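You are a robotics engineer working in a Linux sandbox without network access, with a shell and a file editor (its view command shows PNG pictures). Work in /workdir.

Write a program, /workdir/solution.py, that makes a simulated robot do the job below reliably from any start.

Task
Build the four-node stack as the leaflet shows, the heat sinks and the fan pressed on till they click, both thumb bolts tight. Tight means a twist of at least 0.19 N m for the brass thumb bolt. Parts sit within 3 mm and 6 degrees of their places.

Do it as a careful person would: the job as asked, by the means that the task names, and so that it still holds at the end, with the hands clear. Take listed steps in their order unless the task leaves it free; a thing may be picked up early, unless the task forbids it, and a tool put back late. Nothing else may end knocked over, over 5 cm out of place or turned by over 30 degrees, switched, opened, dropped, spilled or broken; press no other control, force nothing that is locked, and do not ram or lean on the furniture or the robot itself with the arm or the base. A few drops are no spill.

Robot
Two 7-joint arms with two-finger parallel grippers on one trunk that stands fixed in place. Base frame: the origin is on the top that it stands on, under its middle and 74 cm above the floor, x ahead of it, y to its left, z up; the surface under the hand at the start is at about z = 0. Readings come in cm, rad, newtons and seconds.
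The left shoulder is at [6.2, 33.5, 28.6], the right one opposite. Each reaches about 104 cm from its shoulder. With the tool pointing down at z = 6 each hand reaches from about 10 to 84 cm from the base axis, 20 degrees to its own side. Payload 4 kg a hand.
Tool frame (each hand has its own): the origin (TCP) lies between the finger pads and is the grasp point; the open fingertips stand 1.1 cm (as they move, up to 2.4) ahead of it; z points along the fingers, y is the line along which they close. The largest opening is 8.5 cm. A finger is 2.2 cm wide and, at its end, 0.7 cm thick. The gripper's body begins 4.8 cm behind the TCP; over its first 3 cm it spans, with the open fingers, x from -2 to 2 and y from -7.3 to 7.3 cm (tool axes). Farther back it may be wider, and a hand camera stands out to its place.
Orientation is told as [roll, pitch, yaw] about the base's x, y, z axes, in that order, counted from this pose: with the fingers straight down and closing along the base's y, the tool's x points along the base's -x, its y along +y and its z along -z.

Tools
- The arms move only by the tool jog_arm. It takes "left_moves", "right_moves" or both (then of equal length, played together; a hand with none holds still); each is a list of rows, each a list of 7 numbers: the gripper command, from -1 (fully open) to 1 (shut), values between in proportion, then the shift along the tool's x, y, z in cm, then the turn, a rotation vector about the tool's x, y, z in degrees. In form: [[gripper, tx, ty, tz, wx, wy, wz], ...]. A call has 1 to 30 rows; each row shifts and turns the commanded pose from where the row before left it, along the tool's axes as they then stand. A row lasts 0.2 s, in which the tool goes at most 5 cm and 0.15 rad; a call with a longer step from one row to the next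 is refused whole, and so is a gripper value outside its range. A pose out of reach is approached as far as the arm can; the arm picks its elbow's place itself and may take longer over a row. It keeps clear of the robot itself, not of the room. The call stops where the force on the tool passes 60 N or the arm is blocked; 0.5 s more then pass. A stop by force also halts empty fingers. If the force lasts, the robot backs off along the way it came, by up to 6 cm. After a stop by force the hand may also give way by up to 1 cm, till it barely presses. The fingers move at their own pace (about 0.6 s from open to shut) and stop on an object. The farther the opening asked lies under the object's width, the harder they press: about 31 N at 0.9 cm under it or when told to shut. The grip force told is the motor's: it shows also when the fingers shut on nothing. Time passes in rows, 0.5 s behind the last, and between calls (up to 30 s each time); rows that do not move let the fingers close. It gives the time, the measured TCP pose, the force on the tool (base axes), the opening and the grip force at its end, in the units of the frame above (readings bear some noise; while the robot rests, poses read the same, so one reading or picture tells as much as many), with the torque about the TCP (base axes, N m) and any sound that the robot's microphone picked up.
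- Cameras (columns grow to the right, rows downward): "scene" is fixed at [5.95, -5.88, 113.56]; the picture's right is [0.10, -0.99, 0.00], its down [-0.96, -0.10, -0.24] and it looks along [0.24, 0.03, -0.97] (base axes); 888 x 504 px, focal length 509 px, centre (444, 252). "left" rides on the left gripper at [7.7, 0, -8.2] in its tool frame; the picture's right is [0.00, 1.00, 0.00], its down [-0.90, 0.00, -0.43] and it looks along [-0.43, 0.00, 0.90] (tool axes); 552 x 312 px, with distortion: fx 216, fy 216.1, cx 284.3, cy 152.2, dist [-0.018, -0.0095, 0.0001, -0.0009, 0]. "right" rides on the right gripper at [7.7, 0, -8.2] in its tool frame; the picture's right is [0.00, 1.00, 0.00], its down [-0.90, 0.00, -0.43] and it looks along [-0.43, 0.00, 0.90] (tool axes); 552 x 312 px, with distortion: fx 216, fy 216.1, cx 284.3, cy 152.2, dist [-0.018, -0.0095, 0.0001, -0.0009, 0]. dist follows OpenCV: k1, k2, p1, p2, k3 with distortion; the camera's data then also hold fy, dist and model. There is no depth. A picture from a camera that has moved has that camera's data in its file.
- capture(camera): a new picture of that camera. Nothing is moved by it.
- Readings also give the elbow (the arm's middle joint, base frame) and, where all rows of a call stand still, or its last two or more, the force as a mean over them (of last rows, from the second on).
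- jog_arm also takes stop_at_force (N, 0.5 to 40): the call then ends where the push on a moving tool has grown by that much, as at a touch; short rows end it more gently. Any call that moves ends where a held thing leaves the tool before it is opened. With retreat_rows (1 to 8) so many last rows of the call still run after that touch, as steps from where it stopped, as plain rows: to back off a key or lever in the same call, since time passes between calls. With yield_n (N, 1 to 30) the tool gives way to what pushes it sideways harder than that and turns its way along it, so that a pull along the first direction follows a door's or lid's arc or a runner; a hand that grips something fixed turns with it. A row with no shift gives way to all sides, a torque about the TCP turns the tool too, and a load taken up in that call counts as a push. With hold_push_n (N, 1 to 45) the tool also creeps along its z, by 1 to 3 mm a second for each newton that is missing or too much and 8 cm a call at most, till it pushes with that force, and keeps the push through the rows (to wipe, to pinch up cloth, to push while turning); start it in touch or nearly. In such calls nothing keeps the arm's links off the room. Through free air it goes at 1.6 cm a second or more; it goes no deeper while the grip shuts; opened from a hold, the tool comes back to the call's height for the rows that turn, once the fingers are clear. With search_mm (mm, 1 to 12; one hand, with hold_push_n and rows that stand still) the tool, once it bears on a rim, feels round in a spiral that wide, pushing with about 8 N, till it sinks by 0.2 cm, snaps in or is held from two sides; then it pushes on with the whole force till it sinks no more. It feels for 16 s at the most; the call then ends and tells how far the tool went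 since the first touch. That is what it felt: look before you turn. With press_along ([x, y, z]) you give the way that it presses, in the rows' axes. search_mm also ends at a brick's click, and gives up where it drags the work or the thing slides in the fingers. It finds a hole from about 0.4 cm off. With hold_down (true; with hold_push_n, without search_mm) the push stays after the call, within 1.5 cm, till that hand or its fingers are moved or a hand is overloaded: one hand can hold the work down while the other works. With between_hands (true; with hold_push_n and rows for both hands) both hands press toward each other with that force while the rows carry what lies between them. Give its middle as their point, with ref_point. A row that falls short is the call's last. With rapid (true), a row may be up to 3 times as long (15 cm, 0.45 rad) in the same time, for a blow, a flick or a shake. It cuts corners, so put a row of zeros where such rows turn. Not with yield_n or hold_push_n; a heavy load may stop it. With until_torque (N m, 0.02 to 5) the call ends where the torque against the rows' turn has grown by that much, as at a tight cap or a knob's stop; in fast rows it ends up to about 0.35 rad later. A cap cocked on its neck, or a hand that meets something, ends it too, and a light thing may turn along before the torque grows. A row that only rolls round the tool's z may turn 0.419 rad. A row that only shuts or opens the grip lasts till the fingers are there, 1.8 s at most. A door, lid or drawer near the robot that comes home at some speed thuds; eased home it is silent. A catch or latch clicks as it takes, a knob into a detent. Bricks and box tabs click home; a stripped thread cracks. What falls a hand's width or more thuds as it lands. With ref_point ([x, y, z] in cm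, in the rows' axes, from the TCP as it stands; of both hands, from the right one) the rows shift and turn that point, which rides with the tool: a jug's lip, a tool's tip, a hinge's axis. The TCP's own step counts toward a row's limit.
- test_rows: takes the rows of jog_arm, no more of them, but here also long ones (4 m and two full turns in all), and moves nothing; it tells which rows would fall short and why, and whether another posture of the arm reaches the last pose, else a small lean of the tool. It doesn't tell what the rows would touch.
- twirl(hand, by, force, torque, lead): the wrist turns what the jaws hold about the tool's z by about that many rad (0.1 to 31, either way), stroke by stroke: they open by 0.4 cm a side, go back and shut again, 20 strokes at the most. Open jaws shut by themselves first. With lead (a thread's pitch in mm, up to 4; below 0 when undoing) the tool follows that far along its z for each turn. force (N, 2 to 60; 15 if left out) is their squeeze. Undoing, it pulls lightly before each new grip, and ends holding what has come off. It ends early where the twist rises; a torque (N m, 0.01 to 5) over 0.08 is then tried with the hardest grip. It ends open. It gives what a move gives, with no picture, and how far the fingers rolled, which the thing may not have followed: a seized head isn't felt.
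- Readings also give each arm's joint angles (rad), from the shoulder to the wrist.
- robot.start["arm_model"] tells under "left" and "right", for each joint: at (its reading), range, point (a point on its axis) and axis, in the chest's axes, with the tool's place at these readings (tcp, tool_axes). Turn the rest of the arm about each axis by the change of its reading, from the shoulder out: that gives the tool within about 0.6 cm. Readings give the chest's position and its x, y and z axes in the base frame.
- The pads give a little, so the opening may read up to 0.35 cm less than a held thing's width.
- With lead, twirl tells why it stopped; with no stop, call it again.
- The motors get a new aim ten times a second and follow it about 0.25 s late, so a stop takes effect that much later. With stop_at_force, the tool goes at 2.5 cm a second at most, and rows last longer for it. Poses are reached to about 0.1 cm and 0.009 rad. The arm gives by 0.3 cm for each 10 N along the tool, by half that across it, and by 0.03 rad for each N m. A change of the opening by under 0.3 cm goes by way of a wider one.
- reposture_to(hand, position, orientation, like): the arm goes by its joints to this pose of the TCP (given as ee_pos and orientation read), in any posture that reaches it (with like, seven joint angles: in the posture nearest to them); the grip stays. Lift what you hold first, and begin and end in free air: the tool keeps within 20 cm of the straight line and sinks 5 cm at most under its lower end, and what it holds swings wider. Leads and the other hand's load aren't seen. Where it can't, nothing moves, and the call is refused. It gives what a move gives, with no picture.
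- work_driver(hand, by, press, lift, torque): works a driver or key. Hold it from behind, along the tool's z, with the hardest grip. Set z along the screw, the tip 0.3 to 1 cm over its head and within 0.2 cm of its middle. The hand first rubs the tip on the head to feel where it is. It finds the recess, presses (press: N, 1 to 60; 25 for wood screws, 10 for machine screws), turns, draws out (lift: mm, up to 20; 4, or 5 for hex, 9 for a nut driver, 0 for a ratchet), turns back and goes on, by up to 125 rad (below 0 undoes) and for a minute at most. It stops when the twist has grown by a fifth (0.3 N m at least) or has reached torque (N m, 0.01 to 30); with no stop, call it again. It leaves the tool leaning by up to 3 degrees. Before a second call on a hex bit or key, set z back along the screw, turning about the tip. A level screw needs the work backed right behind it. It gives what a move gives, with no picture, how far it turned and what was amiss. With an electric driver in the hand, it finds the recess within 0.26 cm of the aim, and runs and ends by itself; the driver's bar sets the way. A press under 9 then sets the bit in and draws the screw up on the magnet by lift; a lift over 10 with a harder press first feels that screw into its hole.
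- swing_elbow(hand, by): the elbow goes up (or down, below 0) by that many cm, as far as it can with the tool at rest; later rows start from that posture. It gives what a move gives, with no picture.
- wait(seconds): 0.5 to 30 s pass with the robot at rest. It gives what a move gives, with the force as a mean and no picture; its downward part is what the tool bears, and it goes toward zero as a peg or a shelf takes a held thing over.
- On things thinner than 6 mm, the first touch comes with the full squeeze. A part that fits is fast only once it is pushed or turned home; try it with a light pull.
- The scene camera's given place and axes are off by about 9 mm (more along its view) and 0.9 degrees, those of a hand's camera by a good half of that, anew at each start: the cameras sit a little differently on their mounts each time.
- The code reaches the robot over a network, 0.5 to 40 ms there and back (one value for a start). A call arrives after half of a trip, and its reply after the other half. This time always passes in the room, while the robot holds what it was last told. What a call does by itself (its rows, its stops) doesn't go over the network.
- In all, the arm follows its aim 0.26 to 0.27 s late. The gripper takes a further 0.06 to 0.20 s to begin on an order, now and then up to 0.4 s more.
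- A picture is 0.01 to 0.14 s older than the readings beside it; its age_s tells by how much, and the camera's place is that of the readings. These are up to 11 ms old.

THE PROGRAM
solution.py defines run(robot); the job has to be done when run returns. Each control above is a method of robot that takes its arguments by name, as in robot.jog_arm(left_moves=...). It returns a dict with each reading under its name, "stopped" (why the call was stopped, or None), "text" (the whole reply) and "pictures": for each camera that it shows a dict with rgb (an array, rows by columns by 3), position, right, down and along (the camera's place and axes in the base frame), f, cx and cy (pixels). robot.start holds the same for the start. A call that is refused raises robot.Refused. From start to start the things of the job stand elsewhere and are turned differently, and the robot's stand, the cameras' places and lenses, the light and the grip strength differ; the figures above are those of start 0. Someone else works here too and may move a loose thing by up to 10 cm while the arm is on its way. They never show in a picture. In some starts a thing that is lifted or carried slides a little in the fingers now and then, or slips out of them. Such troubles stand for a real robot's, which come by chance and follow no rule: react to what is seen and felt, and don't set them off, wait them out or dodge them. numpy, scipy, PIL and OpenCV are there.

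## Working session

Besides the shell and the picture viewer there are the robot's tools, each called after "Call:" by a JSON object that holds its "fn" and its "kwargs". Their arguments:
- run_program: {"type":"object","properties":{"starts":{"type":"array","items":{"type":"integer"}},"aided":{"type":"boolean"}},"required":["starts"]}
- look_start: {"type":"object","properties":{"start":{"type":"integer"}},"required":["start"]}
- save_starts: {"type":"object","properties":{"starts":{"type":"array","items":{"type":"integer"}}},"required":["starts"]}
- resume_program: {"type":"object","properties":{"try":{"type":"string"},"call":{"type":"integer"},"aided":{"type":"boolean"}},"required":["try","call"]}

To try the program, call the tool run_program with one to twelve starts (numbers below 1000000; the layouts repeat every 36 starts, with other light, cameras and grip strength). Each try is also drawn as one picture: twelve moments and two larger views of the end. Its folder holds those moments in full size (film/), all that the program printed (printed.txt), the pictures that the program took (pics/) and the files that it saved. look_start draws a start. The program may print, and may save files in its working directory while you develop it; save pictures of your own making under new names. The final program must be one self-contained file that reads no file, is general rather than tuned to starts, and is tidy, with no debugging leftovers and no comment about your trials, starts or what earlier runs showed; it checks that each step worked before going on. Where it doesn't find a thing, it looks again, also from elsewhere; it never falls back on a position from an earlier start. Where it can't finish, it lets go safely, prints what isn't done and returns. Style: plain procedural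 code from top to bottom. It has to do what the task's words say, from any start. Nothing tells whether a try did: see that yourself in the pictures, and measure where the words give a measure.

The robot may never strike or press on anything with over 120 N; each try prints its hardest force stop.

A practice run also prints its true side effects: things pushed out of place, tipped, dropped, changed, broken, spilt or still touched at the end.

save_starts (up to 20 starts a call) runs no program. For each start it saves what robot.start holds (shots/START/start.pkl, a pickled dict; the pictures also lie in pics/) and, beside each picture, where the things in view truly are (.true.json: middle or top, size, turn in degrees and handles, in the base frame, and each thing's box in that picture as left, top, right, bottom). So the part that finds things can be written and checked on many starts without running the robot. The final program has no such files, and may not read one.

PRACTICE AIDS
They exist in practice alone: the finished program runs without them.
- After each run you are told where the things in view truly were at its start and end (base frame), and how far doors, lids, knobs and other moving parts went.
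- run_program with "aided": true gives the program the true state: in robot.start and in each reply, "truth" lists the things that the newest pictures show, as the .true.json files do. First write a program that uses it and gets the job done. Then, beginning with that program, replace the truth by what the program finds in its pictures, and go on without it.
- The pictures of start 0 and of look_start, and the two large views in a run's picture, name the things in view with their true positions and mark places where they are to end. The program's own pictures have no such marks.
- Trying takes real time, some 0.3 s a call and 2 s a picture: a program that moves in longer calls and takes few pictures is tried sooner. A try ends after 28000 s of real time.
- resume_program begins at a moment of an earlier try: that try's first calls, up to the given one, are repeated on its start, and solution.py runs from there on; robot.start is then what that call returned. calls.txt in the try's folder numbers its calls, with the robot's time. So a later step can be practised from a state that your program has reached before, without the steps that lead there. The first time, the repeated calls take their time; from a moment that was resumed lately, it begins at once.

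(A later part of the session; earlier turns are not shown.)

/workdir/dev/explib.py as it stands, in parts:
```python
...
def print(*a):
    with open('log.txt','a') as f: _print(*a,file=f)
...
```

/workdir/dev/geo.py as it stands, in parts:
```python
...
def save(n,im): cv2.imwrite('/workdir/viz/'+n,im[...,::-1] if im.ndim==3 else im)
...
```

```bash
cd /workdir && cmp solution.py runs/040_start398/solution.py && echo identical; grep -n "print(" solution.py; grep -n -i "start [0-9]\|trial\|earlier run\|debug\|TODO\|layout" solution.py | head; grep -n "^import\|^from" solution.py; python -m pyflakes solution.py 2>&1 | head; sed -n 1,30p solution.py; cat dev/audit.py
```

```text
identical
2439:        print("Could not go on:", repr(error))
2444:    print("Not done: " + ", ".join(undone) if undone else "The stack is built and both bolts are tight.")
1076:    """Draws each trial step toward the marks near it, and gives the one that then fits best."""
1135:    for trials in rounds:
1136:        reach, most, widths = coarse if trials > 1 else fine
1141:        steps = RANDOM.normal(0, spread, (trials, 6)) * np.linspace(0, 1.4, trials)[:, None]
1306:    """Fits each trial pose within its spread; gives scores and poses, the best first. What hardly shows counts less."""
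1329:    """Trial poses, each with its spread, for a thing that lies any way up with its lowest point within a box."""
6:from itertools import product
8:import cv2
9:import numpy as np
10:from scipy.optimize import least_squares
11:from scipy.sparse.csgraph import dijkstra
12:from scipy.spatial.transform import Rotation
python3.13: No module named pyflakes
"""Builds the four-node stack: per deck a board, a drive and a heat sink, then roof, fan and bolts.

Lengths are in cm and poses are 4 x 4 matrices in the base frame. A part's own frame has x to
its right, y to its back and its origin in the middle of its underside.
"""
from itertools import product

import cv2
import numpy as np
from scipy.optimize import least_squares
from scipy.sparse.csgraph import dijkstra
from scipy.spatial.transform import Rotation

HANDS = ("left", "right")
TOOL_DOWN = np.diag([-1.0, 1.0, -1.0])

STATE = {}    # the robot, its latest reply and where the walls are
ARMS = {}     # per hand: kinematics, commanded pose, opening, camera mount and load
MODELS = {}   # per kind of thing: its shape and what it looks like
THINGS = []   # everything that has been found on the bench
STACK = []    # the base and the parts seated on it so far
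MISSES = []   # the tool poses of grasps and pushes that came to nothing
RANDOM = np.random.default_rng(0)


# ---------------------------------------------------------------- geometry

def turns(axis, angles):
    """Rotation matrices about the x (0), y (1) or z (2) axis."""
    angles = np.asarray(angles, float)
import glob,re,sys
for d in sorted(glob.glob(f'/workdir/runs/{int(sys.argv[1]):03d}_*')):
    L=open(d+'/log.txt').read()
    fin=[]
    for seg in L.split('TIGHTEN')[1:]:
        s=re.findall(r'stroke (\d+) (\w+) (\w+) \[.*?\] (\S+) (\S+)',seg); k=re.findall(r'knob .*',seg)
        fin.append(' '.join(f"{a}{'F' if b=='True' else ''}{'r' if c=='True' else ''}:{t}" for a,b,c,t,f in s[-3:])+f' g{s[-1][4]}' if s else 'none')
    print(d[-3:],'snap',L.count('heard: snap'),'miss',L.count('MISS'),'slip',L.count('left the tool'),'thud',L.count('thud'),'slid',L.count('SLID'),'det',L.count(' detour '),'push',L.count(' push '),'surv',L.count('NOTE survey'),'ref',L.count('REFUSED'),'|',' | '.join(fin))
```

```bash
cd /workdir && cat runs/040_*/calls.txt | cut -d' ' -f4- | sort | uniq -c | sort -rn | head; for b in $(ls runs | cut -c1-3 | sort -u); do n=$(ls -d runs/${b}_* | wc -l); ok=$(grep -l "stack is built" runs/${b}_*/printed.txt 2>/dev/null | wc -l); echo "$b n=$n ok=$ok $(ls -d runs/${b}_* | head -1)"; done | tail -14; python - <<'E'
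import glob,os
from PIL import Image,ImageDraw
ps=sorted(glob.glob('runs/040_start395/pics/*.png'),key=lambda s:int(os.path.basename(s).split('_')[0]))
print(len(ps))
W,H=184,104
C=10
sheet=Image.new('RGB',(W*C,H*((len(ps)+C-1)//C)))
for i,p in enumerate(ps):
    im=Image.open(p).convert('RGB').resize((W,H))
    ImageDraw.Draw(im).text((2,2),os.path.basename(p)[:-4],fill=(255,0,0))
    sheet.paste(im,(W*(i%C),H*(i//C)))
sheet.save('/tmp/s395.png')
E
```

```text
   4215 jog_arm
   1881 reposture_to
   1191 wait
   1191 capture
027 n=1 ok=0 runs/027_start78
028 n=1 ok=0 runs/028_start129
029 n=12 ok=12 runs/029_start216
030 n=12 ok=12 runs/030_start254
031 n=12 ok=12 runs/031_start289
032 n=12 ok=12 runs/032_start324
033 n=1 ok=0 runs/033_start336
034 n=1 ok=0 runs/034_start336
035 n=1 ok=0 runs/035_start347
036 n=12 ok=11 runs/036_start360
037 n=12 ok=11 runs/037_start361
038 n=1 ok=0 runs/038_start372
039 n=12 ok=12 runs/039_start376
040 n=12 ok=12 runs/040_start393
128
```

View /tmp/s395.png

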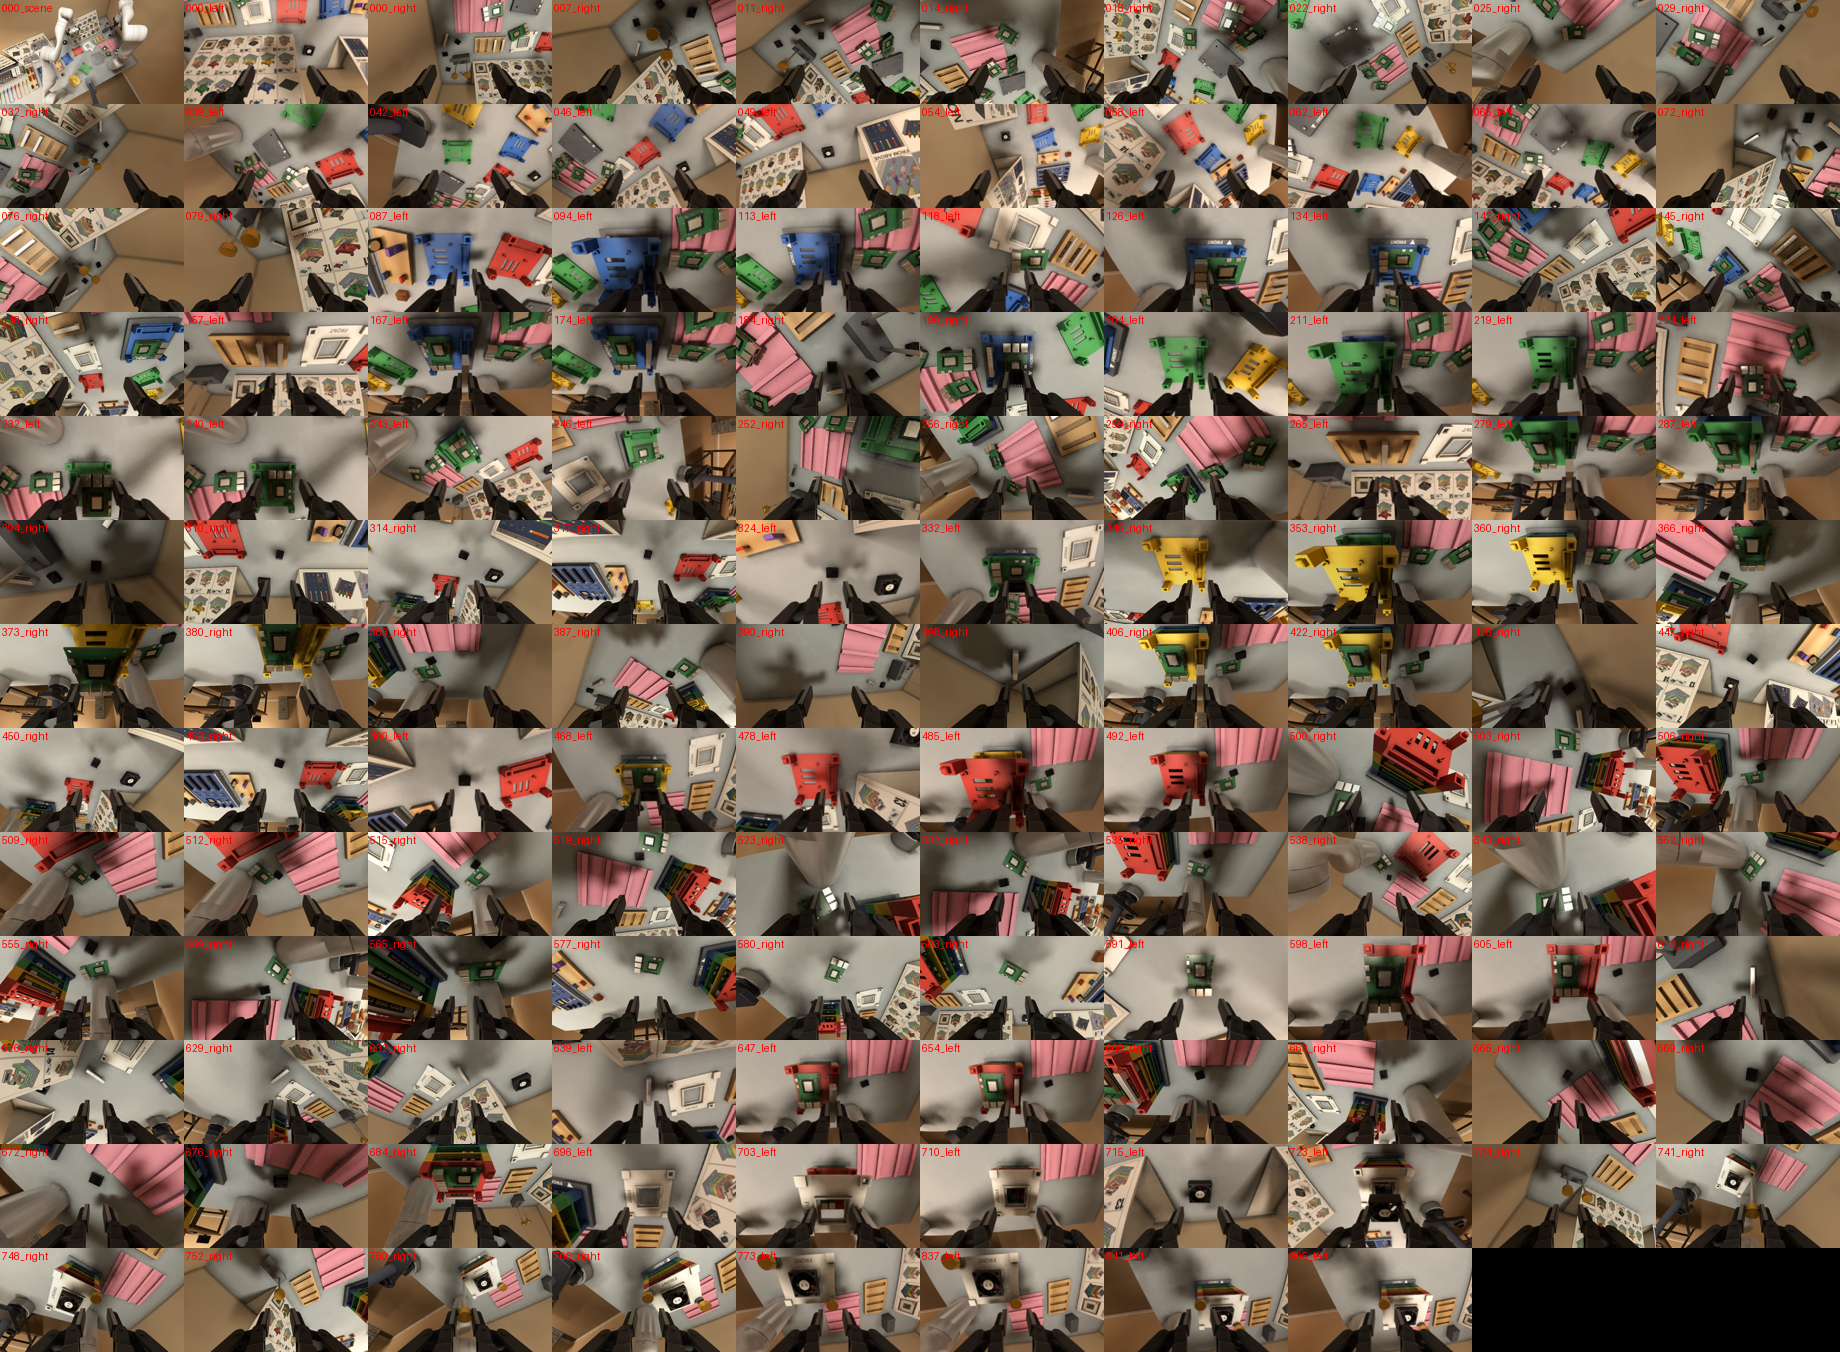

